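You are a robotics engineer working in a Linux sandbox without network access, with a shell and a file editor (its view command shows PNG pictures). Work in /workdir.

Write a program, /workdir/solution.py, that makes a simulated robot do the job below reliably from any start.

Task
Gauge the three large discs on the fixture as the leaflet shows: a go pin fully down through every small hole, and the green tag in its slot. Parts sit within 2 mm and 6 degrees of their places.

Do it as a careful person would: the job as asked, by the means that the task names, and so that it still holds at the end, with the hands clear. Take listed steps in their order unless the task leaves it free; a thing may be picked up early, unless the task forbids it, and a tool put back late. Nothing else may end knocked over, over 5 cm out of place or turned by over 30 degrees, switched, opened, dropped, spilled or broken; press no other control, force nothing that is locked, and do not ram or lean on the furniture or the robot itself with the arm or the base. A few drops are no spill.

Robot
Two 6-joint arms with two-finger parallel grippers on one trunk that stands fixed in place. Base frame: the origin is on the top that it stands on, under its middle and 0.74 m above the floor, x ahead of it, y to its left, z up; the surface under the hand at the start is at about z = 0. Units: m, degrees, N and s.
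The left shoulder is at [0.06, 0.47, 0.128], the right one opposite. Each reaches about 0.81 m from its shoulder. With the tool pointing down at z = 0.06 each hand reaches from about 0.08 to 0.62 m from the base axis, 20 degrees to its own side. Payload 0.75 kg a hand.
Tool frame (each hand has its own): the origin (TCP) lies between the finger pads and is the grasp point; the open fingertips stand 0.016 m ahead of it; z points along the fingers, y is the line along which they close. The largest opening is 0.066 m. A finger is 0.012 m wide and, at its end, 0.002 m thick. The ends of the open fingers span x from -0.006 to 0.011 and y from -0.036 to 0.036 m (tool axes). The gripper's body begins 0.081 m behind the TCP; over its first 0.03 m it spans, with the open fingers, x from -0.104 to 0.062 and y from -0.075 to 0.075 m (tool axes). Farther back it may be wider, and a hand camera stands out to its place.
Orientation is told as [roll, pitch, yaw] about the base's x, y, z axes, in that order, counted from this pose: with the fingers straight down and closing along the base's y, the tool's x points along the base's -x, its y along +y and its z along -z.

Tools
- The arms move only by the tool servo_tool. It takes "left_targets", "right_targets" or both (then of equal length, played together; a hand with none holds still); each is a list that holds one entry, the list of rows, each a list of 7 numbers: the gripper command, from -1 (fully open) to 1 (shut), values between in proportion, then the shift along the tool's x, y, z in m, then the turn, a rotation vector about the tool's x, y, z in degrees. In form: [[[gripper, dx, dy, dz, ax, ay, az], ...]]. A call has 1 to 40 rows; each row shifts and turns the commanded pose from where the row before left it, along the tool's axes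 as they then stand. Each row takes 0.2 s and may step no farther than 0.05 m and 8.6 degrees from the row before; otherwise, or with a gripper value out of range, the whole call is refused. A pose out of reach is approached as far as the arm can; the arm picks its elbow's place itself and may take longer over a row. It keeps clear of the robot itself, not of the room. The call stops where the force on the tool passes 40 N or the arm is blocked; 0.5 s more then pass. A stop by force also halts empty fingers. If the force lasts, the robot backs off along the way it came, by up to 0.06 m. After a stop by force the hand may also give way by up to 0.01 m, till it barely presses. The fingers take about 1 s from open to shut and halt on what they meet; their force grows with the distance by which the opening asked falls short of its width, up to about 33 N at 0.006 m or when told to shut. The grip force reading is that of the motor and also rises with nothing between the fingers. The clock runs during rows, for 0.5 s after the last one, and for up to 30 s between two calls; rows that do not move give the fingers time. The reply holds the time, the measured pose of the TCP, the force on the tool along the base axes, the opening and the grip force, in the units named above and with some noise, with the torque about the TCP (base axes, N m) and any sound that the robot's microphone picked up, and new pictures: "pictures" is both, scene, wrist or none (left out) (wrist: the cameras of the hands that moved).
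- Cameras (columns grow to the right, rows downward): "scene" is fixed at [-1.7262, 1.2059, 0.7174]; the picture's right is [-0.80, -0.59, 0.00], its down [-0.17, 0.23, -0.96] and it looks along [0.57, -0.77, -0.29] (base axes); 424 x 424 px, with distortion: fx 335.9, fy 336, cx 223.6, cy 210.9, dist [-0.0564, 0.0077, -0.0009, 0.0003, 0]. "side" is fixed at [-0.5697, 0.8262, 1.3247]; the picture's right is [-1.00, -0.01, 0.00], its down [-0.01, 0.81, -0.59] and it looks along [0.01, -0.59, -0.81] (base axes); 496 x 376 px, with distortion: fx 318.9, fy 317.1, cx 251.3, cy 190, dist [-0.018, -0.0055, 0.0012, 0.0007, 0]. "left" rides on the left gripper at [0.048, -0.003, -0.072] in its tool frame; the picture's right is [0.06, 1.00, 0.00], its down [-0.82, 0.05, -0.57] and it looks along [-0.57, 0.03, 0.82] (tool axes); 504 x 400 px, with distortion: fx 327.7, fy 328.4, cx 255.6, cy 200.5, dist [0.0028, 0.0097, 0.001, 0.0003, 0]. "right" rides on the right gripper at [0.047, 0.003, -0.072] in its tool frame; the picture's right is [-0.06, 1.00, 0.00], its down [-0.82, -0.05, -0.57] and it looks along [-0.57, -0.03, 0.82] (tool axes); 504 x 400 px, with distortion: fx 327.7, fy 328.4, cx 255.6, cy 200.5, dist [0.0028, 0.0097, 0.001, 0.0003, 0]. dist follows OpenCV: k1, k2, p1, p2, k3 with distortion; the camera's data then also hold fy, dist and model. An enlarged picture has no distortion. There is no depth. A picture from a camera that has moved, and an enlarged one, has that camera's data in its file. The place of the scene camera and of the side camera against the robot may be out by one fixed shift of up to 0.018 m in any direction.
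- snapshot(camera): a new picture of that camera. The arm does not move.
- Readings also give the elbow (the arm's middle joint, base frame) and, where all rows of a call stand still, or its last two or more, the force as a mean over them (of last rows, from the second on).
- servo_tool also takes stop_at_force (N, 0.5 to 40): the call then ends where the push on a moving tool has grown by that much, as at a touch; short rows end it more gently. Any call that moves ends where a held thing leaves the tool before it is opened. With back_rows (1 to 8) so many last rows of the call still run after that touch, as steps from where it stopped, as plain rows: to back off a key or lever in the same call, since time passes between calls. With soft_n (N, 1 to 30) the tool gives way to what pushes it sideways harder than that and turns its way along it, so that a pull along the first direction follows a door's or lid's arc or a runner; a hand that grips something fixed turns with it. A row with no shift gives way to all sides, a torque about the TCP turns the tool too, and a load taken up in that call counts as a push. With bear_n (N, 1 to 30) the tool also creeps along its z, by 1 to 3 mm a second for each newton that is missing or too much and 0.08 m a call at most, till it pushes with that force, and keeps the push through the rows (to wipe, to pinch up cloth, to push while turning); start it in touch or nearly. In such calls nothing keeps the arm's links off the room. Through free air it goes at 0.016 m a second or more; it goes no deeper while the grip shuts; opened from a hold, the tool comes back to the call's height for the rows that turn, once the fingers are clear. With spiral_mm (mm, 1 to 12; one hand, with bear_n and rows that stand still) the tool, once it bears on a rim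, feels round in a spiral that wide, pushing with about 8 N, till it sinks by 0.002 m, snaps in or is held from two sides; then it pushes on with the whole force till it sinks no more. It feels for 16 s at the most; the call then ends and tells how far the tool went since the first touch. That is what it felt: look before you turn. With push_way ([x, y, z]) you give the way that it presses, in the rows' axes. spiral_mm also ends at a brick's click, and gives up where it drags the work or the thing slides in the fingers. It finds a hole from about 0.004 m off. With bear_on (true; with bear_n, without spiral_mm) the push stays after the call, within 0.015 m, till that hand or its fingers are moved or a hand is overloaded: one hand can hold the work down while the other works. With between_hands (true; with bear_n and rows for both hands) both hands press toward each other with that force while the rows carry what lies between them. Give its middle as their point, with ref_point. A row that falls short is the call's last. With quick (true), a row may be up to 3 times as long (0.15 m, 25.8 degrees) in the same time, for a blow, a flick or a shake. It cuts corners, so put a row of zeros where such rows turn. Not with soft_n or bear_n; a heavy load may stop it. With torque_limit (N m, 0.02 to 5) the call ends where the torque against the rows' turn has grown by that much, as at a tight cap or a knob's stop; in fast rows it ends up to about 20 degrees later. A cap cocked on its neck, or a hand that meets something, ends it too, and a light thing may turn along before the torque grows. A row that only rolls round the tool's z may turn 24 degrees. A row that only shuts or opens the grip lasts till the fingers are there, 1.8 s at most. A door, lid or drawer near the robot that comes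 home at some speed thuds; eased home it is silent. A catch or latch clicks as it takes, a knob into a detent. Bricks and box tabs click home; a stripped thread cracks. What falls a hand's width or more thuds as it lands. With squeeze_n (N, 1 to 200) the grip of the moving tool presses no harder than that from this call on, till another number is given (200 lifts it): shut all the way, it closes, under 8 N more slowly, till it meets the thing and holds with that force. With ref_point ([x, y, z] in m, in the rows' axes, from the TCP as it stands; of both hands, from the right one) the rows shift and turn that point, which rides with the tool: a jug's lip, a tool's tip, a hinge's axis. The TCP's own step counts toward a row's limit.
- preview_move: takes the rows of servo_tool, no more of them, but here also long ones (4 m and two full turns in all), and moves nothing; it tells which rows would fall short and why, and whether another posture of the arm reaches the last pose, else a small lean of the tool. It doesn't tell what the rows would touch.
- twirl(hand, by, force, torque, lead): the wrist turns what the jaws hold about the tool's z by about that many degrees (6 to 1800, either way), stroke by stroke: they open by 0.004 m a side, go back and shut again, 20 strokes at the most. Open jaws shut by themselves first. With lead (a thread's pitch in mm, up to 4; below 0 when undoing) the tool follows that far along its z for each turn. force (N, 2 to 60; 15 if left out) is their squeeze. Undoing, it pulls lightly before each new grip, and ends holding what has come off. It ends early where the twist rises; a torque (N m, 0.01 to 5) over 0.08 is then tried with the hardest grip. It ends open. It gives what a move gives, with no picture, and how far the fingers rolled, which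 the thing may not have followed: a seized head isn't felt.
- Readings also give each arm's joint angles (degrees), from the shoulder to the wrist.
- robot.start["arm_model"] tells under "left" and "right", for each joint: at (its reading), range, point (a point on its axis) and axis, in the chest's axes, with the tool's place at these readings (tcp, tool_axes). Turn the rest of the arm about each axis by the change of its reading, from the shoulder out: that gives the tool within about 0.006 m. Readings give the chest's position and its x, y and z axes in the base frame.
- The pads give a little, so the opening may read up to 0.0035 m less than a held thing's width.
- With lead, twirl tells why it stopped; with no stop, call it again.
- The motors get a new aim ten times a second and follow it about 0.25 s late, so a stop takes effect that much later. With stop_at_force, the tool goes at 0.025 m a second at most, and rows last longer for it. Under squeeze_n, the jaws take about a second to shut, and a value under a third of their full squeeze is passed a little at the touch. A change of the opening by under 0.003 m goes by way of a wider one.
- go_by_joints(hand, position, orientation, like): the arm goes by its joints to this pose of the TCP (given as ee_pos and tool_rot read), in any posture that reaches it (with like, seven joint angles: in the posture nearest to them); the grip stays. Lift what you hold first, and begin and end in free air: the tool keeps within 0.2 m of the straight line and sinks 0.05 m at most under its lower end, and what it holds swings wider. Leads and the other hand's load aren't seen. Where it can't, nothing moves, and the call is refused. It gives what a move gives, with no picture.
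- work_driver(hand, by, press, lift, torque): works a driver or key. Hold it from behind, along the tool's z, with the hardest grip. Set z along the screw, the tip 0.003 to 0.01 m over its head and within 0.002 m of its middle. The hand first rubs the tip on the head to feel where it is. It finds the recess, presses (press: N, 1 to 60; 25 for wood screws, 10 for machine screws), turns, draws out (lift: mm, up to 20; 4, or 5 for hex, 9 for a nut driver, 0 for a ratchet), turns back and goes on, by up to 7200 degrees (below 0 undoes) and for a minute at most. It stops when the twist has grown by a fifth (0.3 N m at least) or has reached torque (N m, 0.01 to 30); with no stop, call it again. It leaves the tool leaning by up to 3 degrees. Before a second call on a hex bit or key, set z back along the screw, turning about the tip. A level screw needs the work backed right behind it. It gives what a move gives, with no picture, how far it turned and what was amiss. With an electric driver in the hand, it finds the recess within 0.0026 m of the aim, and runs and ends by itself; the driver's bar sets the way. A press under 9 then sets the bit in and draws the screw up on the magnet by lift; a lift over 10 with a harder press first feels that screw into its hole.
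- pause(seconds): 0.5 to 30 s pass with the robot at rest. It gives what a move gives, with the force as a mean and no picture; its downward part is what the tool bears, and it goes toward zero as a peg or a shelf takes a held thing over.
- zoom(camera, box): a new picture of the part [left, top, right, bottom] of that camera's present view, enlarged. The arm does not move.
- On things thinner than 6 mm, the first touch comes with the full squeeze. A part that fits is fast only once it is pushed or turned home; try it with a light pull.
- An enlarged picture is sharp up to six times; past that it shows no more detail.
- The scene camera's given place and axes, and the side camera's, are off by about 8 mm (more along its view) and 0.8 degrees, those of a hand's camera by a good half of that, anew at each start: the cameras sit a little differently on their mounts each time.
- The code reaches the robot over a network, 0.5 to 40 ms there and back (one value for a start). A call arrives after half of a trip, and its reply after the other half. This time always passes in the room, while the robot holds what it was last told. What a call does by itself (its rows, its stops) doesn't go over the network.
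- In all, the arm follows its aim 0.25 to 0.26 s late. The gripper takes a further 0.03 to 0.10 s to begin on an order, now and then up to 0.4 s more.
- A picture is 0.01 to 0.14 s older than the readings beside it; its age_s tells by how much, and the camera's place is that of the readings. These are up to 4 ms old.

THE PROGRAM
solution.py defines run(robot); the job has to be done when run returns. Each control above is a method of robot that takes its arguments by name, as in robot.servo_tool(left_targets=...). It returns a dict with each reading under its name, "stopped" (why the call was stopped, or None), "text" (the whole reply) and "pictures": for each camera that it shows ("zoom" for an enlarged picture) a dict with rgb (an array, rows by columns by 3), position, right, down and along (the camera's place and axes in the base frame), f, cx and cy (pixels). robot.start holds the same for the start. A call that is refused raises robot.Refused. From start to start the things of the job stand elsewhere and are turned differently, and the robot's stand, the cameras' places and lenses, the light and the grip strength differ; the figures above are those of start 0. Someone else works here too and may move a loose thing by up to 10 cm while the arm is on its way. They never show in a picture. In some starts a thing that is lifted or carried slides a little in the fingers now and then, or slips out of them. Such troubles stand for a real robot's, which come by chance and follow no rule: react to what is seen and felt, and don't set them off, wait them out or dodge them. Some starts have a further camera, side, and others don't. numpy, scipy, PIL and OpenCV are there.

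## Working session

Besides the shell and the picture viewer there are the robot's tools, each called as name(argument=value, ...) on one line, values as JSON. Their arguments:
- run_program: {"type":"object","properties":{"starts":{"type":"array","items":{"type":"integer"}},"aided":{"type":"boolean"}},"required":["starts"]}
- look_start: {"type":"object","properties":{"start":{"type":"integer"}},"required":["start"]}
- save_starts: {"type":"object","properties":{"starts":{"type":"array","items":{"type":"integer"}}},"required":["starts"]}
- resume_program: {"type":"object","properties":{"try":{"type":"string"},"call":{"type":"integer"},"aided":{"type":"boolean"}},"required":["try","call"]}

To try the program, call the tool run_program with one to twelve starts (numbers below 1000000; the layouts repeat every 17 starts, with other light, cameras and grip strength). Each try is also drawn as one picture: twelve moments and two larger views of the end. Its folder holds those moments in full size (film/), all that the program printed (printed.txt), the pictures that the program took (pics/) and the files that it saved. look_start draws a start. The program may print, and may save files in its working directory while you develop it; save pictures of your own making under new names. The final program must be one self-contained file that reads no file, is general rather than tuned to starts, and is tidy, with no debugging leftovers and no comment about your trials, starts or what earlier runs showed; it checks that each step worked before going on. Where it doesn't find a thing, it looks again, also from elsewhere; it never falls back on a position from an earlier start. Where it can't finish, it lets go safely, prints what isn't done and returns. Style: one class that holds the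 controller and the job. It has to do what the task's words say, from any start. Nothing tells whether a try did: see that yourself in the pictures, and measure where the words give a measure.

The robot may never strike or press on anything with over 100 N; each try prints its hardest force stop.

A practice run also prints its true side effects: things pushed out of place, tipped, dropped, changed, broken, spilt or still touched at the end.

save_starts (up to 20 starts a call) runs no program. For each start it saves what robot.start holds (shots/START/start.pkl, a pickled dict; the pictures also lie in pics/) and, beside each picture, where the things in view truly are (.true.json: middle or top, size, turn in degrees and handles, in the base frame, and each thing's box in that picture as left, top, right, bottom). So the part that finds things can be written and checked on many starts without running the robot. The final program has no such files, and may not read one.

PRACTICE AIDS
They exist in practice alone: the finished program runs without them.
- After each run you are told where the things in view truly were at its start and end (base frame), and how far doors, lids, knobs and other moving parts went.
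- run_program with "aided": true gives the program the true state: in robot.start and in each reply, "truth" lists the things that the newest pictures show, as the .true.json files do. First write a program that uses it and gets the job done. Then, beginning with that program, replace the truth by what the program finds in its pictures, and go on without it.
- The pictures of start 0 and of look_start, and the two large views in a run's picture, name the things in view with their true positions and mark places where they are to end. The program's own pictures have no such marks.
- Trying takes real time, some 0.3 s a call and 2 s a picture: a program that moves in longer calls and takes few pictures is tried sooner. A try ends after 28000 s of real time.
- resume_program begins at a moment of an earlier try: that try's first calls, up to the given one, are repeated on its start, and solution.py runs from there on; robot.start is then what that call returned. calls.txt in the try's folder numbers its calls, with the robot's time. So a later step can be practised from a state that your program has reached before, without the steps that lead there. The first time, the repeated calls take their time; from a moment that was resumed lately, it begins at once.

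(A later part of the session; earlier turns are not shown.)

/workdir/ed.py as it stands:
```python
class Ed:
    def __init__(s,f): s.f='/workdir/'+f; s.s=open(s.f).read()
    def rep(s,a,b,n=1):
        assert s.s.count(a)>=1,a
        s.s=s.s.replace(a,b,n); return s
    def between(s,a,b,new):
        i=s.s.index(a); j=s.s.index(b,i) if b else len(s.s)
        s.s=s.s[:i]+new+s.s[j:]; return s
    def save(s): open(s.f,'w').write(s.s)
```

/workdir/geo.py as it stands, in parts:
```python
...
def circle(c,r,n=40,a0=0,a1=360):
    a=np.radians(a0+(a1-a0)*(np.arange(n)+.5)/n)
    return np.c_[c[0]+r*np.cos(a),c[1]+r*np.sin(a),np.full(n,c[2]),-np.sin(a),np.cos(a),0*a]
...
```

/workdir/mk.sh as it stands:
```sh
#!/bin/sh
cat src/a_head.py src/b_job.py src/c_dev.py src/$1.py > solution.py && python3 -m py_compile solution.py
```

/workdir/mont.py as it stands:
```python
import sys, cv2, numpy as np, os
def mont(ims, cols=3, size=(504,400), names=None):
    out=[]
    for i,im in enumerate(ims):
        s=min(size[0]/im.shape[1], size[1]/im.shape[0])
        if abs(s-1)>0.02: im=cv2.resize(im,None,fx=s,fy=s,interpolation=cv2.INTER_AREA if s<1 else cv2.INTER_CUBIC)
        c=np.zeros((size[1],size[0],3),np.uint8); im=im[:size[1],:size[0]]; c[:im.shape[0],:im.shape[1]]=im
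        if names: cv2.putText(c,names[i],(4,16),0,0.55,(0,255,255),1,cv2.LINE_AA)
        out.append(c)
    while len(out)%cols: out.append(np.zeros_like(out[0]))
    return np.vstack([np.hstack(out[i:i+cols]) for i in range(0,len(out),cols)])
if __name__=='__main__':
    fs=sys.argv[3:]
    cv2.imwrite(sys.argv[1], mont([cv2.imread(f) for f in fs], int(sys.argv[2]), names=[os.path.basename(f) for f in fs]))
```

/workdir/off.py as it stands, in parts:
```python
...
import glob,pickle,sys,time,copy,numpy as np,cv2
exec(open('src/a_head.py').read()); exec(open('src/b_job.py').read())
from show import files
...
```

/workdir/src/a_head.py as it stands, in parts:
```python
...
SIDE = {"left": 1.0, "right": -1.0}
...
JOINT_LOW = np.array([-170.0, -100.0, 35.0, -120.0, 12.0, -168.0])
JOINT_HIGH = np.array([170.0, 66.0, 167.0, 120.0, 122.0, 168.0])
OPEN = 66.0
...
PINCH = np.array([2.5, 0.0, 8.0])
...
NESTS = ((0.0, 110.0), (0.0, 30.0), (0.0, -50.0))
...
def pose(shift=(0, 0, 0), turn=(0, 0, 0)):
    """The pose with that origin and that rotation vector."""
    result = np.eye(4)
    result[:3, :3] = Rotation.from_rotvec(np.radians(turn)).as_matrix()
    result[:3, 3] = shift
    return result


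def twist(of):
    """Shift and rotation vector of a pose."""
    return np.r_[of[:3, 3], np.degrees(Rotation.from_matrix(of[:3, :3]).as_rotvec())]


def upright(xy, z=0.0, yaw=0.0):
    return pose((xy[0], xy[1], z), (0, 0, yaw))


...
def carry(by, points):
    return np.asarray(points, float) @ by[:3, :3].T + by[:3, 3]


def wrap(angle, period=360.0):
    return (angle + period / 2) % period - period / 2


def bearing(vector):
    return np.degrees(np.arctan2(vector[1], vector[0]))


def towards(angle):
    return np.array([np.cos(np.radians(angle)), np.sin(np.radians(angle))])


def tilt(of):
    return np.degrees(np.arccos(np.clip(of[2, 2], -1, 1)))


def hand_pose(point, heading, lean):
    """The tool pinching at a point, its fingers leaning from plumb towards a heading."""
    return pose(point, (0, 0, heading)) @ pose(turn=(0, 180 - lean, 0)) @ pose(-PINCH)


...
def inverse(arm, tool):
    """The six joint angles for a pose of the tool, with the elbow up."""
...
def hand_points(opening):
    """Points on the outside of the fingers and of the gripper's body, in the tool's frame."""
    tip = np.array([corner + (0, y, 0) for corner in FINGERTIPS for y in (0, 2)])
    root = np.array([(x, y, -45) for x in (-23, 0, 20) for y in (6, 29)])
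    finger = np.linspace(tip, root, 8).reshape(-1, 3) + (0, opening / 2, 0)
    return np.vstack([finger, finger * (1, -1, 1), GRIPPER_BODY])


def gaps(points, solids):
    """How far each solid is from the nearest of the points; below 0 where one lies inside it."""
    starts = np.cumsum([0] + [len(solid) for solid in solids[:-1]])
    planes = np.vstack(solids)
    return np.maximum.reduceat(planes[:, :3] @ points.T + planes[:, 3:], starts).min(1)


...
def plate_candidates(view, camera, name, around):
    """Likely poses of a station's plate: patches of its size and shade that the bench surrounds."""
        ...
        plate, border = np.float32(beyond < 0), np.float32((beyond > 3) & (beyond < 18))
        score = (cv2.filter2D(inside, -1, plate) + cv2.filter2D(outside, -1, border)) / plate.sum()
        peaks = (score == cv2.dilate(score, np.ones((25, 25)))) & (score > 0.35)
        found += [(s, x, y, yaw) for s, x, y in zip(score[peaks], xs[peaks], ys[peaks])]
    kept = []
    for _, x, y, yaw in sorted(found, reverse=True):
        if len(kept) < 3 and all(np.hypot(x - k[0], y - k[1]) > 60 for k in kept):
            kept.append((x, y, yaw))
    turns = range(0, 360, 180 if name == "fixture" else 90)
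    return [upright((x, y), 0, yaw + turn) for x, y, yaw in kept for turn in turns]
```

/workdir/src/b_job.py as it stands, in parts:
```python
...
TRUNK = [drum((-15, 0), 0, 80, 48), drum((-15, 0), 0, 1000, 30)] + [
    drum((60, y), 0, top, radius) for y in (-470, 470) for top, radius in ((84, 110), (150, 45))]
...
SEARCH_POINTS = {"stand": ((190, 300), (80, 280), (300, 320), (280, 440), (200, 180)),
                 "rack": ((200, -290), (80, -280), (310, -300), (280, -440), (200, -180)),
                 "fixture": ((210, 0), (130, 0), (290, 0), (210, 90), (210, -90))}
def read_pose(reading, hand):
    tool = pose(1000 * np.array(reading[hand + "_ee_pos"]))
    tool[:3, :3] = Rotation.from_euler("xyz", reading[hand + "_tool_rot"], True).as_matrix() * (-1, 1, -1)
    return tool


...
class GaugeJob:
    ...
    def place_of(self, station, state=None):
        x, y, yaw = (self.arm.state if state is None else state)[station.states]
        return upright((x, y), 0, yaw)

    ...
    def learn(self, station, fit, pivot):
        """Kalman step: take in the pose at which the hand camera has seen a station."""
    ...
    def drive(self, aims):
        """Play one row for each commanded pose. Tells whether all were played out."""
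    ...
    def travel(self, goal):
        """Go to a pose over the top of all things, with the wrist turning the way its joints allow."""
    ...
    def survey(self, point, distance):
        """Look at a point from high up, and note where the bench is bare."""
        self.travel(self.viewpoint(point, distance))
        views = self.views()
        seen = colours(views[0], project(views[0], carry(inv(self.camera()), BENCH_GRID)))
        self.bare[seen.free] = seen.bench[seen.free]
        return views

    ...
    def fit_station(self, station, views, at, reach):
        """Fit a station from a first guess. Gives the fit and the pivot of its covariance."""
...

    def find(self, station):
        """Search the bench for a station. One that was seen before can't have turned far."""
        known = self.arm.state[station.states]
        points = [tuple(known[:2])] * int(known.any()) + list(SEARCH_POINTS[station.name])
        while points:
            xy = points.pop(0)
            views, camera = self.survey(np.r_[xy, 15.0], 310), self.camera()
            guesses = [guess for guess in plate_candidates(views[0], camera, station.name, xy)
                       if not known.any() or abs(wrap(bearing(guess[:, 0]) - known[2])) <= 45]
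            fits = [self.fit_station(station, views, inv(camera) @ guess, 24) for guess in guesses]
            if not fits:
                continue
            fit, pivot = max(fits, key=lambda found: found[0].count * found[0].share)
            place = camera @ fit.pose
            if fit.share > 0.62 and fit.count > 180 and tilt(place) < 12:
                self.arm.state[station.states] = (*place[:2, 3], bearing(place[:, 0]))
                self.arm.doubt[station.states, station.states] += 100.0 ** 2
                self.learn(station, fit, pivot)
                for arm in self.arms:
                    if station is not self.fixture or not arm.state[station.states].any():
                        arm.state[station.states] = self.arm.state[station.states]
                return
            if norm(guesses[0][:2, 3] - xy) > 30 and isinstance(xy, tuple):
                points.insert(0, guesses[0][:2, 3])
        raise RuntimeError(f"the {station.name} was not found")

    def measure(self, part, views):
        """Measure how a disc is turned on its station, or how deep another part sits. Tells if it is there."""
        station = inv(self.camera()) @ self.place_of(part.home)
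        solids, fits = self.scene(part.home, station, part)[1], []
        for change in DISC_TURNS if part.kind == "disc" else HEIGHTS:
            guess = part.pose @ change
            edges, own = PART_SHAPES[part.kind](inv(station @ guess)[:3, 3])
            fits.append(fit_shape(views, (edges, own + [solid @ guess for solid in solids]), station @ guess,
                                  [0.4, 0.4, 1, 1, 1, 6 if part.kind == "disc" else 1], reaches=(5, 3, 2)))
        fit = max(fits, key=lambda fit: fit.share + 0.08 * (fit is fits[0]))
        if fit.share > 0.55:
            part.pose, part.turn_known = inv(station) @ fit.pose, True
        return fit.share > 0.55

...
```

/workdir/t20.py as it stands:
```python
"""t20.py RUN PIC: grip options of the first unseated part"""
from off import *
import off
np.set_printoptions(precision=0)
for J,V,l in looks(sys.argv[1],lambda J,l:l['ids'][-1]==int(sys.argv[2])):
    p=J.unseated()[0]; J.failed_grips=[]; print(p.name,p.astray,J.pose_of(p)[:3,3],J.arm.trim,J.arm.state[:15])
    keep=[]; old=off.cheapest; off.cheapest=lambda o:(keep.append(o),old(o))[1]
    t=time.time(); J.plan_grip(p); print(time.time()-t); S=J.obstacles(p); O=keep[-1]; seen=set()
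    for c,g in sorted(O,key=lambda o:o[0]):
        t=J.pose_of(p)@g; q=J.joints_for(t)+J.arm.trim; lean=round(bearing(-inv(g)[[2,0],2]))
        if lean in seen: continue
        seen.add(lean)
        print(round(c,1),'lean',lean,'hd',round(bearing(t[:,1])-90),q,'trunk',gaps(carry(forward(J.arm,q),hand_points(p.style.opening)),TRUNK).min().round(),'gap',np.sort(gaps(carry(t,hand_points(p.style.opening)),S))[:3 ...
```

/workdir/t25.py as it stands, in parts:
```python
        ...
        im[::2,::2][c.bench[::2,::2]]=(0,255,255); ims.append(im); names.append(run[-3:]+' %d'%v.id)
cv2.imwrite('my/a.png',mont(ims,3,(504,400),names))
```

```bash
cd /workdir && cat my/f0.txt my/f1.txt | grep -v rack | awk '{print $(NF-1), $0}' | sort -n | head -22; echo; cat my/f0.txt my/f1.txt | awk '{print $8, $0}' | sort -n | head -14; echo;  cat my/f0.txt my/f1.txt | awk '{print $7, $0}' | sort -n | head -14
```

```text
12 212 5 r fixture 6 best 160 0.2 [15] rival 125 0.17 [  -3. -237.  177.] lead 12 2.6
49 220 4 r fixture 2 best 308 0.91 [0] rival 251 0.92 [ -0. -81.  -0.] lead 49 0.8
65 101 3 r fixture 2 best 358 0.95 [0] rival 292 0.94 [ -0. -80.  -0.] lead 65 0.8
80 25 6 l stand 4 best 347 0.81 [0] rival 265 0.76 [ -2.   3. -90.] lead 80 0.8
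108 118 3 r fixture 2 best 371 0.92 [0] rival 260 0.89 [  0. -80.  -0.] lead 108 0.7
117 110 6 l stand 4 best 345 0.84 [0] rival 255 0.68 [ -2.   3. -89.] lead 117 0.6
154 29 3 r fixture 2 best 400 0.85 [0] rival 357 0.52 [ 0. 81.  0.] lead 154 1.0
157 216 6 l stand 12 best 418 0.83 [0] rival 297 0.63 [  2.   0. -89.] lead 157 1.4
184 203 3 r fixture 2 best 480 0.92 [0] rival 293 0.88 [ -0. -79.  -0.] lead 184 0.7
196 118 6 l stand 8 best 454 0.78 [0] rival 304 0.53 [  -3.   -0. -179.] lead 196 0.9
198 109 6 l stand 8 best 467 0.82 [3] rival 348 0.53 [ 1. -3. 90.] lead 198 1.5
203 216 3 r fixture 2 best 435 0.92 [0] rival 368 0.54 [-0. 82. -0.] lead 203 0.7
216 210 8 l fixture 2 best 282 1.0 [6] rival 131 0.51 [ -0. -53.  -0.] lead 216 0.6
218 24 6 l stand 8 best 482 0.93 [0] rival 342 0.67 [ 1. -3. 91.] lead 218 1.2
219 114 3 r fixture 2 best 458 0.98 [0] rival 396 0.58 [ 0. 81.  0.] lead 219 1.1
221 206 6 l stand 4 best 417 0.84 [1] rival 258 0.51 [  1.   1. -92.] lead 221 0.6
228 101 6 l stand 8 best 483 0.8 [0] rival 310 0.51 [  -3.   -1. -179.] lead 228 1.3
239 220 7 l stand 8 best 412 0.87 [0] rival 256 0.47 [ -6.   4. -90.] lead 239 1.3
241 204 3 r fixture 4 best 581 0.97 [0] rival 356 0.9 [  0. -80.  -0.] lead 241 1.0
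244 212 4 r fixture 4 best 371 0.9 [2] rival 211 0.43 [-7. 73.  0.] lead 244 1.2
245 108 3 r fixture 2 best 578 0.91 [0] rival 344 0.81 [  0. -80.  -0.] lead 245 0.8
245 19 6 l stand 4 best 489 0.86 [0] rival 335 0.53 [-0.  3. 90.] lead 245 0.7

0.2 212 5 r fixture 6 best 160 0.2 [15] rival 125 0.17 [  -3. -237.  177.] lead 12 2.6
0.75 102 4 r rack 12 best 547 0.75 [0] rival 547 0.75 [ -0.   0. 180.] lead 0 2.5
0.75 111 4 r rack 4 best 546 0.75 [0] rival 546 0.75 [  0.   0. 180.] lead 0 0.8
0.75 115 4 r rack 8 best 526 0.75 [0] rival 526 0.75 [   0.   -0. -180.] lead 0 2.1
0.77 200 4 r rack 8 best 541 0.77 [0] rival 541 0.77 [  -0.   -0. -180.] lead 0 1.3
0.77 204 4 r rack 12 best 560 0.77 [1] rival 560 0.77 [  -0.   -0. -180.] lead 0 2.0
0.78 118 6 l stand 8 best 454 0.78 [0] rival 304 0.53 [  -3.   -0. -179.] lead 196 0.9
0.79 17 4 r rack 12 best 572 0.79 [1] rival 572 0.79 [ -0.  -0. 180.] lead 0 2.1
0.8 101 6 l stand 8 best 483 0.8 [0] rival 310 0.51 [  -3.   -1. -179.] lead 228 1.3
0.8 119 4 r rack 12 best 597 0.8 [1] rival 597 0.8 [ -0.  -0. 180.] lead 0 1.9
0.8 217 4 r rack 8 best 564 0.8 [0] rival 564 0.8 [  -0.   -0. -180.] lead 0 1.6
0.81 218 4 r rack 8 best 722 0.81 [1] rival 722 0.81 [   0.    0. -180.] lead 0 1.8
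0.81 25 6 l stand 4 best 347 0.81 [0] rival 265 0.76 [ -2.   3. -90.] lead 80 0.8
0.81 30 4 r rack 8 best 472 0.81 [1] rival 472 0.81 [ -0.   0. 180.] lead 0 1.9

160 212 5 r fixture 6 best 160 0.2 [15] rival 125 0.17 [  -3. -237.  177.] lead 12 2.6
282 210 8 l fixture 2 best 282 1.0 [6] rival 131 0.51 [ -0. -53.  -0.] lead 216 0.6
308 220 4 r fixture 2 best 308 0.91 [0] rival 251 0.92 [ -0. -81.  -0.] lead 49 0.8
322 207 4 r rack 8 best 322 0.96 [0] rival 322 0.96 [ 0. -0. 90.] lead 0 1.0
325 105 4 r rack 8 best 325 0.94 [1] rival 325 0.94 [   0.    0. -180.] lead 0 1.6
345 110 6 l stand 4 best 345 0.84 [0] rival 255 0.68 [ -2.   3. -89.] lead 117 0.6
347 25 6 l stand 4 best 347 0.81 [0] rival 265 0.76 [ -2.   3. -90.] lead 80 0.8
358 101 3 r fixture 2 best 358 0.95 [0] rival 292 0.94 [ -0. -80.  -0.] lead 65 0.8
371 118 3 r fixture 2 best 371 0.92 [0] rival 260 0.89 [  0. -80.  -0.] lead 108 0.7
371 212 4 r fixture 4 best 371 0.9 [2] rival 211 0.43 [-7. 73.  0.] lead 244 1.2
400 29 3 r fixture 2 best 400 0.85 [0] rival 357 0.52 [ 0. 81.  0.] lead 154 1.0
412 220 7 l stand 8 best 412 0.87 [0] rival 256 0.47 [ -6.   4. -90.] lead 239 1.3
417 206 6 l stand 4 best 417 0.84 [1] rival 258 0.51 [  1.   1. -92.] lead 221 0.6
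418 216 6 l stand 12 best 418 0.83 [0] rival 297 0.63 [  2.   0. -89.] lead 157 1.4
```

```bash
cd /workdir && python3 - <<'E'
from ed import Ed
Ed('src/a_head.py').between('''    turns = range(0, 360, 180 if name == "fixture" else 90)''',None,'''    pitch = NESTS[0][1] - NESTS[1][1]
    ways = product((0, 180), (0, -pitch, pitch)) if name == "fixture" else product(range(0, 360, 90), [0])
    return [upright((x, y), 0, yaw + turn) @ pose((0, shift, 0)) for (x, y, yaw), (turn, shift) in product(kept, ways)]
''').save()
Ed('src/b_job.py').between('''    def find(self, station):''','''    def measure(''','''    def find(self, station):
        """Search the bench for a station, and look straight at it. One that was seen before can't have turned far."""
        arm, known = self.arm, self.arm.state[station.states]
        before = [self.place_of(station)] * int(known.any())
        for xy in [place[:2, 3] for place in before] + list(SEARCH_POINTS[station.name]):
            for second_look in (False, True):
                views, camera = self.survey(np.r_[xy, 15.0], 310), self.camera()
                guesses = [guess for guess in plate_candidates(views[0], camera, station.name, xy) + before
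                           if not before or abs(wrap(bearing(guess[:, 0]) - known[2])) <= 45]
                if not guesses:
                    break
                fit, pivot = max((self.fit_station(station, views, inv(camera) @ guess, 24) for guess in guesses),
                                 key=lambda found: found[0].count * found[0].share)
                sure = fit.share > 0.62 and fit.count > 180 and tilt(camera @ fit.pose) < 12
                place = camera @ fit.pose if sure else guesses[0]
                if sure and (second_look or norm(place[:2, 3] - xy) < 45):
                    return self.note_place(station, place, fit, pivot)
                xy = place[:2, 3]
        raise RuntimeError(f"the {station.name} was not found")

    def note_place(self, station, place, fit, pivot):
        """Start afresh with a station's place, and tell the other arm."""
        self.arm.state[station.states] = (*place[:2, 3], bearing(place[:, 0]))
        self.arm.doubt[station.states, station.states] += 100.0 ** 2
        self.learn(station, fit, pivot)
        for arm in self.arms:
            if station is not self.fixture or not arm.state[station.states].any():
                arm.state[station.states] = self.arm.state[station.states]

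''').rep("        arm, known = self.arm, self.arm.state[station.states]\n","        known = self.arm.state[station.states]\n").save()
E
find . -name prev.pkl; grep -m6 -n "body" runs/026_start216/notes.txt | cut -c1-420; grep -m3 PLAN runs/026_start216/notes.txt;  grep -m5 "PLAN right" runs/026_start216/notes.txt | tail -2; grep "see right rack" runs/026_start216/notes.txt | head -3
```

```text
./runs/022_start201/prev.pkl
./runs/010_start4/prev.pkl
40:[53 p17] TEXT ['work', 'spied', '_', '<lambda>', 'advance', 'pick', 'move', 'glide', 'drive'] right hand out of reach, approached as far as the arm can: row 2 (row 2: the arm would meet the robot's body; short by 0.018 m and 0.0 degrees)
44:[56 p18] TEXT ['work', 'spied', '_', '<lambda>', 'advance', 'pick', 'move', 'glide', 'drive'] right hand out of reach, approached as far as the arm can: row 2 (row 2: the arm would meet the robot's body; short by 0.02 m and 0.0 degrees)
48:[59 p19] TEXT ['work', 'spied', '_', '<lambda>', 'advance', 'pick', 'move', 'glide', 'drive'] right hand out of reach, approached as far as the arm can: row 2 (row 2: the arm would meet the robot's body; short by 0.019 m and 0.0 degrees)
52:[62 p20] TEXT ['work', 'spied', '_', '<lambda>', 'advance', 'pick', 'move', 'glide', 'drive'] right hand out of reach, approached as far as the arm can: row 2 (row 2: the arm would meet the robot's body; short by 0.02 m and 0.0 degrees)
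56:[65 p21] TEXT ['work', 'spied', '_', '<lambda>', 'advance', 'pick', 'move', 'glide', 'drive'] right hand out of reach, approached as far as the arm can: row 2 (row 2: the arm would meet the robot's body; short by 0.018 m and 0.0 degrees)
60:[68 p22] TEXT ['work', 'spied', '_', '<lambda>', 'advance', 'pick', 'move', 'glide', 'drive'] right hand out of reach, approached as far as the arm can: row 2 (row 2: the arm would meet the robot's body; short by 0.019 m and 0.0 degrees)
[14 p6] PLAN left disc cost 0.25 lean 0.0 heading -102.6 q [ 76. -13. 144.   0.  49. -26.] strain 0.03 gap 11.67
[16 p7] PLAN left disc cost 0.17 lean 0.0 heading -84.46 q [ 77. -13. 144.  -0.  49.  -8.] strain 0.03 gap 11.61
[50 p16] PLAN right pin cost 13.67 lean -10.0 heading 67.95 q [ 69. -27. 153.   0.  64.   1.] strain 3.33 gap 2.27
[59 p19] PLAN right pin cost 13.43 lean -10.0 heading 67.42 q [ 69. -27. 153.   0.  64.   1.] strain 3.29 gap 2.27
[62 p20] PLAN right pin cost 13.23 lean -10.0 heading 67.5 q [ 69. -27. 153.   0.  64.   1.] strain 3.21 gap 2.27
[9 p4]   see right rack 475 0.84 innov [ 0.5  2.4  0.4  0.7 -0.2  0.2] at [ 134.7 -315.9  -82. ]
[52 p17]   see right rack 697 0.8 innov [ 0.5 -1.2 -0.5  0.1  0.2 -0.1] at [ 134.1 -315.4  -82.5]
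[55 p18]   see right rack 685 0.8 innov [-0.  -0.2 -0.   0.   0.1  0. ] at [ 134.  -315.4  -82.5]
```

```bash
cd /workdir && cat > src/e10.py <<'E'


def experiment(self):
    import time
    self.arm = arm = self.arms[1]; rob = self.robot.robot; rng = np.random.default_rng(1); out = []
    def ask(t, g):
        step = twist(inv(arm.aim) @ t)
        try:
            r = rob.preview_move(**{arm.name + "_targets": [[np.r_[g, step[:3] / 1000, step[3:]].tolist()]]})
        except rob.Refused as e:
            r = dict(text="REFUSED " + str(e))
        out.append((t, r["text"], arm.opening))
    t0 = time.time()
    for opening, n in ((26.0, 1500), (66.0, 2200)):
        arm.opening = opening
        self.travel(hand_pose((60 + 260 * np.cos(1.15), -470 + 260 * np.sin(1.15), 130), 66, -10)); self.drive([arm.aim] * 5)
        while len(out) < n:
            r = rng.uniform(105, 175); a = 66 + rng.uniform(-25, 25)
            p = np.r_[arm.shoulder[:2] + r * towards(a), rng.uniform(20, 150)]
            t = hand_pose(p, a + rng.normal(0, 45), rng.uniform(-35, 25))
            q = inverse(arm, t)
            if np.all(q > JOINT_LOW) and np.all(q < JOINT_HIGH): ask(t, 1 - 2 * opening / OPEN)
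    pickle.dump(out, open("prev.pkl", "wb")); print(time.time() - t0)
E
./mk.sh e10
```

```text
(no output)
```

run_program(starts=[216], aided=true)

```text
start 216: the program ran to its end; ended at 23 s after 2204 calls; force stops 0; side effects: none; picture: runs/027_start216/film.png
truly, at the start (base frame, m): gauged tag middle [0.074, 0.2, 0.041], turned -123.0 degrees; large flange disc middle [0.053, 0.306, 0.027], turned -71.0 degrees; go pin middle [0.087, -0.283, 0.03], turned -82.0 degrees; go pin middle [0.092, -0.319, 0.03], turned -82.0 degrees; go pin middle [0.097, -0.355, 0.03], turned -82.0 degrees; large flange disc middle [0.009, 0.239, 0.027], turned -8.0 degrees; go pin middle [0.122, -0.278, 0.03], turned -82.0 degrees; go pin middle [0.128, -0.314, 0.03], turned -82.0 degrees; go pin middle [0.133, -0.349, 0.03], turned -82.0 degrees; large flange disc middle [0.116, 0.266, 0.027], turned -115.0 degrees; go pin middle [0.158, -0.273, 0.03], turned -82.0 degrees; go pin middle [0.163, -0.309, 0.03], turned -82.0 degrees; go pin middle [0.168, -0.344, 0.03], turned -82.0 degrees; thumb nut middle [0.228, 0.555, 0.008], turned -90.0 degrees; thumb nut middle [0.228, 0.62, 0.008], turned -90.0 degrees; gearbox cover middle [0.133, 0.585, 0.008], turned -86.0 degrees
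truly, at the end (base frame, m): gauged tag middle [0.074, 0.2, 0.041], turned -123.0 degrees; large flange disc middle [0.053, 0.306, 0.027], turned -71.0 degrees; go pin middle [0.087, -0.283, 0.03], turned -82.0 degrees; go pin middle [0.092, -0.319, 0.03], turned -82.0 degrees; go pin middle [0.097, -0.355, 0.03], turned -82.0 degrees; large flange disc middle [0.009, 0.239, 0.027], turned -8.0 degrees; go pin middle [0.122, -0.278, 0.03], turned -82.0 degrees; go pin middle [0.128, -0.314, 0.03], turned -82.0 degrees; go pin middle [0.133, -0.349, 0.03], turned -82.0 degrees; large flange disc middle [0.116, 0.266, 0.027], turned -115.0 degrees; go pin middle [0.158, -0.273, 0.03], turned -82.0 degrees; go pin middle [0.163, -0.309, 0.03], turned -82.0 degrees; go pin middle [0.168, -0.344, 0.03], turned -82.0 degrees; pin rack middle [0.128, -0.314, 0.009], turned -82.0 degrees; gauge fixture middle [0.158, -0.06, 0.02], turned -90.0 degrees; thumb nut middle [0.228, 0.555, 0.008], turned -90.0 degrees
365.69741010665894
calls 4 pictures 0 time 18.2
```

```bash
cd /workdir && cat > t30.py <<'E'
from off import *
import re,collections
O=pickle.load(open('runs/027_start216/prev.pkl','rb'))
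print(collections.Counter(re.sub(r'[\d.]+','N',o[1])[:110] for o in O).most_common(6))
arm=SimpleNamespace(name='right',shoulder=np.array([60,-470,128.]))
R=[]
for t,txt,op in O:
    q=inverse(arm,t); p=carry(t,PINCH); r=norm(p[:2]-arm.shoulder[:2]); lean=np.degrees(np.arcsin(t[2,0])); ask=wrap(bearing(t[:,1])-90-bearing(p-arm.shoulder))
    R.append((r,p[2],-lean,ask,op,'body' in txt.split('\n')[0] or 'body' in txt,'every row' in txt,gaps(carry(t,hand_points(op)),TRUNK).min()))
R=np.array(R); np.save('my/prev2.npy',R)
ims=[]
from mont import mont
names=[]
for lo,hi in ((-35,-27),(-27,-19),(-19,-11),(-11,-3),(-3,7),(7,25)):
    im=np.full((400,504,3),255,np.uint8)
    for r,z,lean,ask,op,b,ok,g in R:
        if lo<=lean<hi:
            c=(0,0,255) if b else (0,160,0) if ok else (255,0,0); u=(int((r-100)*6.5),int(400-(z-10)*2.7))
            cv2.circle(im,u,4,c,-1 if abs(ask)<25 else 1)
    for r in range(110,180,10): cv2.putText(im,str(r),(int((r-100)*6.5)-12,396),0,.4,(0,0,0))
    for z in range(20,160,20): cv2.putText(im,str(z),(0,int(404-(z-10)*2.7)),0,.4,(0,0,0))
    cv2.putText(im,f'{lo}..{hi}',(200,14),0,.6,(0,0,0)); ims.append(im)
cv2.imwrite('my/a.png',mont(ims,3))
for lo,hi in zip((-60,-20,-10,-5,0,5,10,15,20,30),(-20,-10,-5,0,5,10,15,20,30,100)):
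    m=(R[:,7]>=lo)&(R[:,7]<hi); print(lo,hi,m.sum(),R[m,5].sum(),R[m,6].sum())
E
python3 t30.py
```

```text
[('every row is in reach', 1728), ("right hand would fall short: row N (row N: the arm would meet the robot's body; short by N m and N degrees; no", 472)]
-60 -20 97 97.0 0.0
-20 -10 163 163.0 0.0
-10 -5 103 91.0 12.0
-5 0 136 85.0 51.0
0 5 146 32.0 114.0
5 10 156 4.0 152.0
10 15 167 0.0 167.0
15 20 152 0.0 152.0
20 30 376 0.0 376.0
30 100 704 0.0 704.0
```

View /workdir/my/a.png

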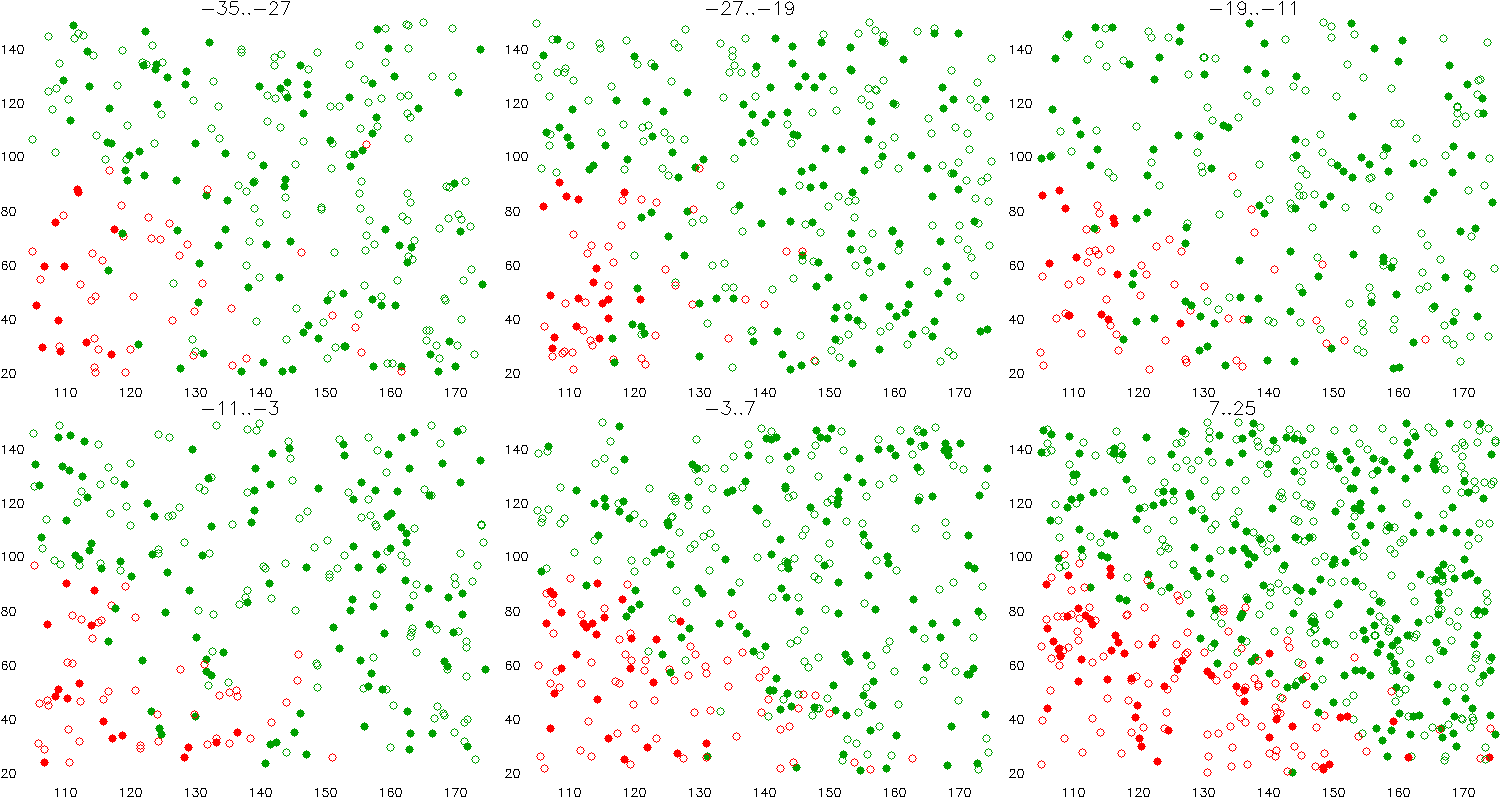

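```bash
cd /workdir && cat > t31.py <<'E'
from off import *
np.set_printoptions(precision=1)
sh=np.array([60,-470.])
for d,a,b in (('026_start216',51,57),('018_start29',0,0),('017_start12',0,0),('015_start12',0,0)):
    L=pickle.load(open('runs/'+d+'/log.pkl','rb'))['log']; print(d); n=0
    for i,(x,y) in enumerate(zip(L,L[1:])):
        if y['call'][0]!='servo_tool' or 'aims' not in x or 'right_targets' not in y['call'][1]: continue
        aim=x['aims']['right']; out=[]
        for row in y['call'][1]['right_targets'][0]:
            aim=aim@pose(1000*np.array(row[1:4]),row[4:]); p=carry(aim,PINCH)
            out.append((norm(p[:2]-sh),p[2],*gaps(carry(aim,hand_points(round((1-row[0])*33))),TRUNK)[2:4]))
        out=np.array(out); t=read_pose(y,'right'); p=carry(t,PINCH)
        if out[-1,0]<135 and n<9: n+=1; print(i+1,out[-1],'min',out.min(0),'read',np.r_[norm(p[:2]-sh),p[2]],'lean',round(-np.degrees(np.arcsin(aim[2,0]))),'BLOCK' if 'body' in y['text'] else '')
E
python3 t31.py; python3 t20.py 026_start216 17
```

```text
026_start216
51 [109.2 108.   14.2  51. ] min [109.2 108.   14.2  51. ] read [107.6 108.5] lean -11 
53 [116.5  74.5  -1.6  29.4] min [116.3  74.5  -1.6  29.4] read [116.6  93.5] lean -11 BLOCK
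54 [102.3 122.   27.7  51.7] min [102.3 114.9  21.1  51.7] read [105.9 102.8] lean -12 
56 [116.4  74.6  -1.8  29.3] min [116.3  74.6  -1.8  29.3] read [115.4  93.5] lean -11 BLOCK
57 [103.7 121.4  27.6  53.4] min [103.7 114.1  20.3  53.4] read [106.9 102.7] lean -11 
59 [116.5  74.5  -1.7  29.4] min [116.4  74.5  -1.7  29.4] read [116.5  93.7] lean -11 BLOCK
60 [102.5 121.2  27.3  52.4] min [102.5 113.8  20.   52.4] read [107.3 102.6] lean -11 
62 [116.6  74.5  -1.6  29.5] min [116.5  74.5  -1.6  29.5] read [117.3  93.2] lean -11 BLOCK
63 [101.9 121.6  27.9  51.4] min [101.9 114.5  20.7  51.4] read [107.1 103.9] lean -11 
018_start29
50 [113.7 109.1  14.9  58.5] min [113.  109.1  14.9  58.5] read [114.4 110.7] lean -21 
52 [116.3  75.8  -2.8  47. ] min [116.3  75.8  -2.8  47. ] read [117.9  77.1] lean -21 
53 [116.4  75.8  -2.7  47.1] min [116.4  75.8  -2.7  47.1] read [118.1  76.7] lean -21 
54 [115.   75.1  -4.   46.8] min [115.   75.1  -4.   46.8] read [116.5  75.4] lean -22 
56 [115.2  67.1  -3.8  47. ] min [115.   67.1  -3.9  46.9] read [115.8  68.1] lean -22 
57 [115.6  59.1  -3.3  47.5] min [115.4  59.1  -3.6  47.2] read [116.8  60.7] lean -22 
58 [115.6  51.1  -3.4  47.4] min [115.6  51.1  -3.4  47.4] read [116.5  52.2] lean -22 
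59 [115.7  43.1  -3.2  47.6] min [115.7  43.1  -3.2  47.6] read [117.3  45.1] lean -22 
60 [115.5  40.8  -3.3  47.2] min [115.5  40.8  -3.3  47.2] read [116.2  42.7] lean -22 
017_start12
015_start12
pin 1 False [ 104. -357.    5.] [0. 0. 0. 0. 0. 0.] [ 0.  0. -0. -2. -1.  1. -0. -0. -1. -0.  0.  0.  0. -0.  0.]
1.0316600799560547
13.7 lean -10 hd 68 [ 69. -27. 153.   2.  65.  -1.] trunk -2.0 gap [ 2.  9. 16.] place 1.3
15.3 lean -15 hd 68 [ 68. -22. 151.   2.  68.  -1.] trunk -2.0 gap [ 1.  8. 16.] place 1.4
17.0 lean -5 hd 68 [ 69. -32. 156.   2.  63.  -1.] trunk -4.0 gap [ 4. 11. 16.] place 1.0
17.2 lean -20 hd 68 [ 68. -18. 148.   2.  71.  -1.] trunk -3.0 gap [-1.  6. 14.] place 1.5
24.8 lean 0 hd 68 [ 69. -37. 158.   2.  61.  -1.] trunk -6.0 gap [ 5. 12. 16.] place 0.3
34.6 lean 5 hd 68 [ 69. -43. 161.   2.  59.  -0.] trunk -8.0 gap [ 6. 14. 16.] place 0.2
53.8 lean 10 hd 68 [ 69. -49. 163.   1.  57.  -0.] trunk -10.0 gap [ 7. 16. 16.] place 0.2
93.4 lean 15 hd 68 [ 69. -55. 166.   1.  56.   0.] trunk -13.0 gap [ 8. 15. 17.] place 0.2
122.1 lean 25 hd -192 [  37.  -24.  155.   22.   69. -143.] trunk -16.0 gap [ 6.  7. 10.] place 0.1
126.9 lean 30 hd -202 [  29.  -23.  156.   26.   71. -144.] trunk -17.0 gap [ 4. 10. 13.] place 0.1
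139.7 lean 45 hd -202 [  18.   -9.  153.   30.   77. -158.] trunk -17.0 gap [-2. 12. 12.] place 0.2
141.0 lean 20 hd -192 [  42.  -28.  156.   19.   67. -137.] trunk -17.0 gap [ 7.  8. 10.] place 0.2
150.8 lean 40 hd -202 [  21.  -14.  154.   29.   75. -154.] trunk -18.0 gap [-1. 12. 13.] place 0.2
165.1 lean 35 hd -202 [  24.  -19.  155.   28.   73. -149.] trunk -18.0 gap [ 1. 11. 13.] place 0.2
```

```bash
cd /workdir && cat > src/e10.py <<'E'


def experiment(self):
    self.arm = arm = self.arms[1]; rob = self.robot.robot
    def free(t, g):
        step = twist(inv(arm.aim) @ t)
        return "every row" in rob.preview_move(**{arm.name + "_targets": [[np.r_[1 - 2 * g / OPEN, step[:3] / 1000, step[3:]].tolist()]]})["text"]
    def limit(a=66, z=60, ask=0, lean=-20, g=26):
        lo, hi = 104, 136
        for _ in range(6):
            r = (lo + hi) / 2
            if free(hand_pose(np.r_[arm.shoulder[:2] + r * towards(a), z], a + ask, lean), g): hi = r
            else: lo = r
        return hi
    arm.opening = 26
    self.travel(hand_pose((60 + 200 * np.cos(1.15), -470 + 200 * np.sin(1.15), 90), 66, -10)); self.drive([arm.aim] * 5)
    for z in (41, 75):
        print("z", z, "lean", {l: limit(z=z, lean=l) for l in range(-50, 6, 5)})
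    print("azimuth", {a: limit(a=a) for a in range(30, 101, 10)})
    for l in (-20, -35): print("askew", l, {k: limit(ask=k, lean=l) for k in (-20, -10, -5, 5, 10, 20)})
    print("row opening", {g: limit(g=g) for g in (0, 12, 20, 40, 66)})
    for g in (12, 40, 66):
        arm.opening = g; self.drive([arm.aim] * 5)
        print("opening", g, limit(g=g), limit(g=g, ask=10), limit(g=26))
E
./mk.sh e10
```

```text
(no output)
```

run_program(starts=[216], aided=true)

```text
start 216: the program ran to its end; ended at 13 s after 353 calls; force stops 0; side effects: none; picture: runs/028_start216/film.png
truly, at the start (base frame, m): gauged tag middle [0.074, 0.2, 0.041], turned -123.0 degrees; large flange disc middle [0.053, 0.306, 0.027], turned -71.0 degrees; go pin middle [0.087, -0.283, 0.03], turned -82.0 degrees; go pin middle [0.092, -0.319, 0.03], turned -82.0 degrees; go pin middle [0.097, -0.355, 0.03], turned -82.0 degrees; large flange disc middle [0.009, 0.239, 0.027], turned -8.0 degrees; go pin middle [0.122, -0.278, 0.03], turned -82.0 degrees; go pin middle [0.128, -0.314, 0.03], turned -82.0 degrees; go pin middle [0.133, -0.349, 0.03], turned -82.0 degrees; large flange disc middle [0.116, 0.266, 0.027], turned -115.0 degrees; go pin middle [0.158, -0.273, 0.03], turned -82.0 degrees; go pin middle [0.163, -0.309, 0.03], turned -82.0 degrees; go pin middle [0.168, -0.344, 0.03], turned -82.0 degrees; thumb nut middle [0.228, 0.555, 0.008], turned -90.0 degrees; thumb nut middle [0.228, 0.62, 0.008], turned -90.0 degrees; gearbox cover middle [0.133, 0.585, 0.008], turned -86.0 degrees
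truly, at the end (base frame, m): gauged tag middle [0.074, 0.2, 0.041], turned -123.0 degrees; large flange disc middle [0.053, 0.306, 0.027], turned -71.0 degrees; go pin middle [0.087, -0.283, 0.03], turned -82.0 degrees; go pin middle [0.092, -0.319, 0.03], turned -82.0 degrees; go pin middle [0.097, -0.355, 0.03], turned -82.0 degrees; large flange disc middle [0.009, 0.239, 0.027], turned -8.0 degrees; go pin middle [0.122, -0.278, 0.03], turned -82.0 degrees; go pin middle [0.128, -0.314, 0.03], turned -82.0 degrees; go pin middle [0.133, -0.349, 0.03], turned -82.0 degrees; large flange disc middle [0.116, 0.266, 0.027], turned -115.0 degrees; go pin middle [0.158, -0.273, 0.03], turned -82.0 degrees; go pin middle [0.163, -0.309, 0.03], turned -82.0 degrees; go pin middle [0.168, -0.344, 0.03], turned -82.0 degrees; pin rack middle [0.128, -0.314, 0.009], turned -82.0 degrees; gauge fixture middle [0.158, -0.06, 0.02], turned -90.0 degrees; thumb nut middle [0.228, 0.555, 0.008], turned -90.0 degrees
z 41 lean {-50: 119.5, -45: 119.5, -40: 119.5, -35: 118.0, -30: 117.5, -25: 117.0, -20: 117.0, -15: 116.0, -10: 116.5, -5: 119.0, 0: 122.5, 5: 126.5}
z 75 lean {-50: 119.5, -45: 119.5, -40: 118.5, -35: 118.0, -30: 117.5, -25: 117.5, -20: 117.0, -15: 116.5, -10: 116.0, -5: 116.0, 0: 116.5, 5: 117.0}
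azimuth {30: 124.0, 40: 123.5, 50: 122.0, 60: 119.0, 70: 115.0, 80: 114.5, 90: 119.5, 100: 124.5}
askew -20 {-20: 121.0, -10: 119.0, -5: 118.0, 5: 115.5, 10: 114.5, 20: 114.0}
askew -35 {-20: 122.0, -10: 120.5, -5: 119.0, 5: 116.5, 10: 115.5, 20: 115.5}
row opening {0: 117.0, 12: 117.0, 20: 117.0, 40: 117.0, 66: 117.0}
opening 12 116.0 114.5 116.0
opening 40 117.0 113.5 117.0
opening 66 116.0 112.0 116.0
calls 5 pictures 0 time 12.7
```

```bash
cd /workdir && cat > t32.py <<'E'
from off import *
np.set_printoptions(precision=1)
import collections
B=collections.defaultdict(list);done=set()
for d in sorted(glob.glob('runs/0*'),reverse=True):
    s=int(d.split('start')[1])
    if s in done or not 11<=int(d[5:8])<=26: continue
    try: L=pickle.load(open(d+'/log.pkl','rb'))['log']
    except Exception: continue
    best={}
    for y in L[1:]:
        if y['call'][0]=='servo_tool' and 'set_fingers' in y['stack']:
            h=list(y['call'][1])[0][:-8]; t=y['aims'][h]; g=gaps(carry(t,hand_points(26 if h=='right' or y[h+'_gripper_width']<.03 else 62)),TRUNK); p=carry(t,PINCH)
            best[h]=min(best.get(h,(99,)),(round(g.min()),int(g.argmin()),round(norm(p[:2]-(60,SIDE[h]*470)),1)))
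    if len(best)==2: done.add(s); B[s%17].append(f"{s}: L{best['left'][0]} R{best['right'][0]} r{best['right'][-1]}")
for k in sorted(B): print(k,' | '.join(B[k]))
E
python3 t32.py
```

```text
0 204: L29 R23 r159.8 | 102: L29 R23 r159.7 | 17: L28 R24 r160.1
1 205: L41 R52 r259.2 | 103: L41 R51 r259.1 | 18: L42 R50 r258.4
2 206: L51 R11 r210.7 | 104: L50 R10 r195.6 | 19: L50 R10 r194.9
3 207: L31 R43 r261.1 | 105: L32 R42 r260.4 | 20: L32 R52 r258.7 | 3: L32 R51 r257.0
4 55: L29 R8 r216.8 | 21: L30 R8 r216.9 | 208: L29 R9 r217.0 | 106: L26 R8 r216.9 | 38: L30 R9 r217.2
5 209: L28 R56 r267.8 | 107: L26 R57 r272.7 | 22: L28 R57 r271.8
6 210: L11 R16 r170.4 | 108: L7 R23 r164.9 | 40: L6 R23 r207.3 | 23: L4 R10 r157.9
7 211: L50 R47 r264.0 | 109: L50 R9 r163.7 | 24: L50 R46 r264.2 | 7: L51 R46 r264.2
8 25: L53 R9 r225.1
9 213: L53 R19 r192.0 | 9: L52 R20 r198.5
10 214: L28 R18 r174.5 | 10: L27 R18 r176.1
11 215: L19 R11 r157.6 | 11: L20 R14 r151.5
12 29: L26 R-3 r115.5 | 12: L25 R-3 r115.4
13 217: L27 R25 r200.1 | 200: L26 R21 r218.8 | 30: L27 R20 r199.5 | 13: L28 R19 r199.7
14 218: L29 R32 r245.3 | 201: L29 R33 r244.8 | 14: L29 R27 r244.8
15 219: L29 R26 r206.2 | 202: L22 R20 r208.7 | 100: L22 R18 r209.0 | 15: L23 R17 r208.9
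16 220: L19 R19 r191.8 | 203: L18 R12 r191.6 | 101: L-11 R8 r544.0 | 50: L21 R14 r190.6 | 33: L7 R0 r484.0
```

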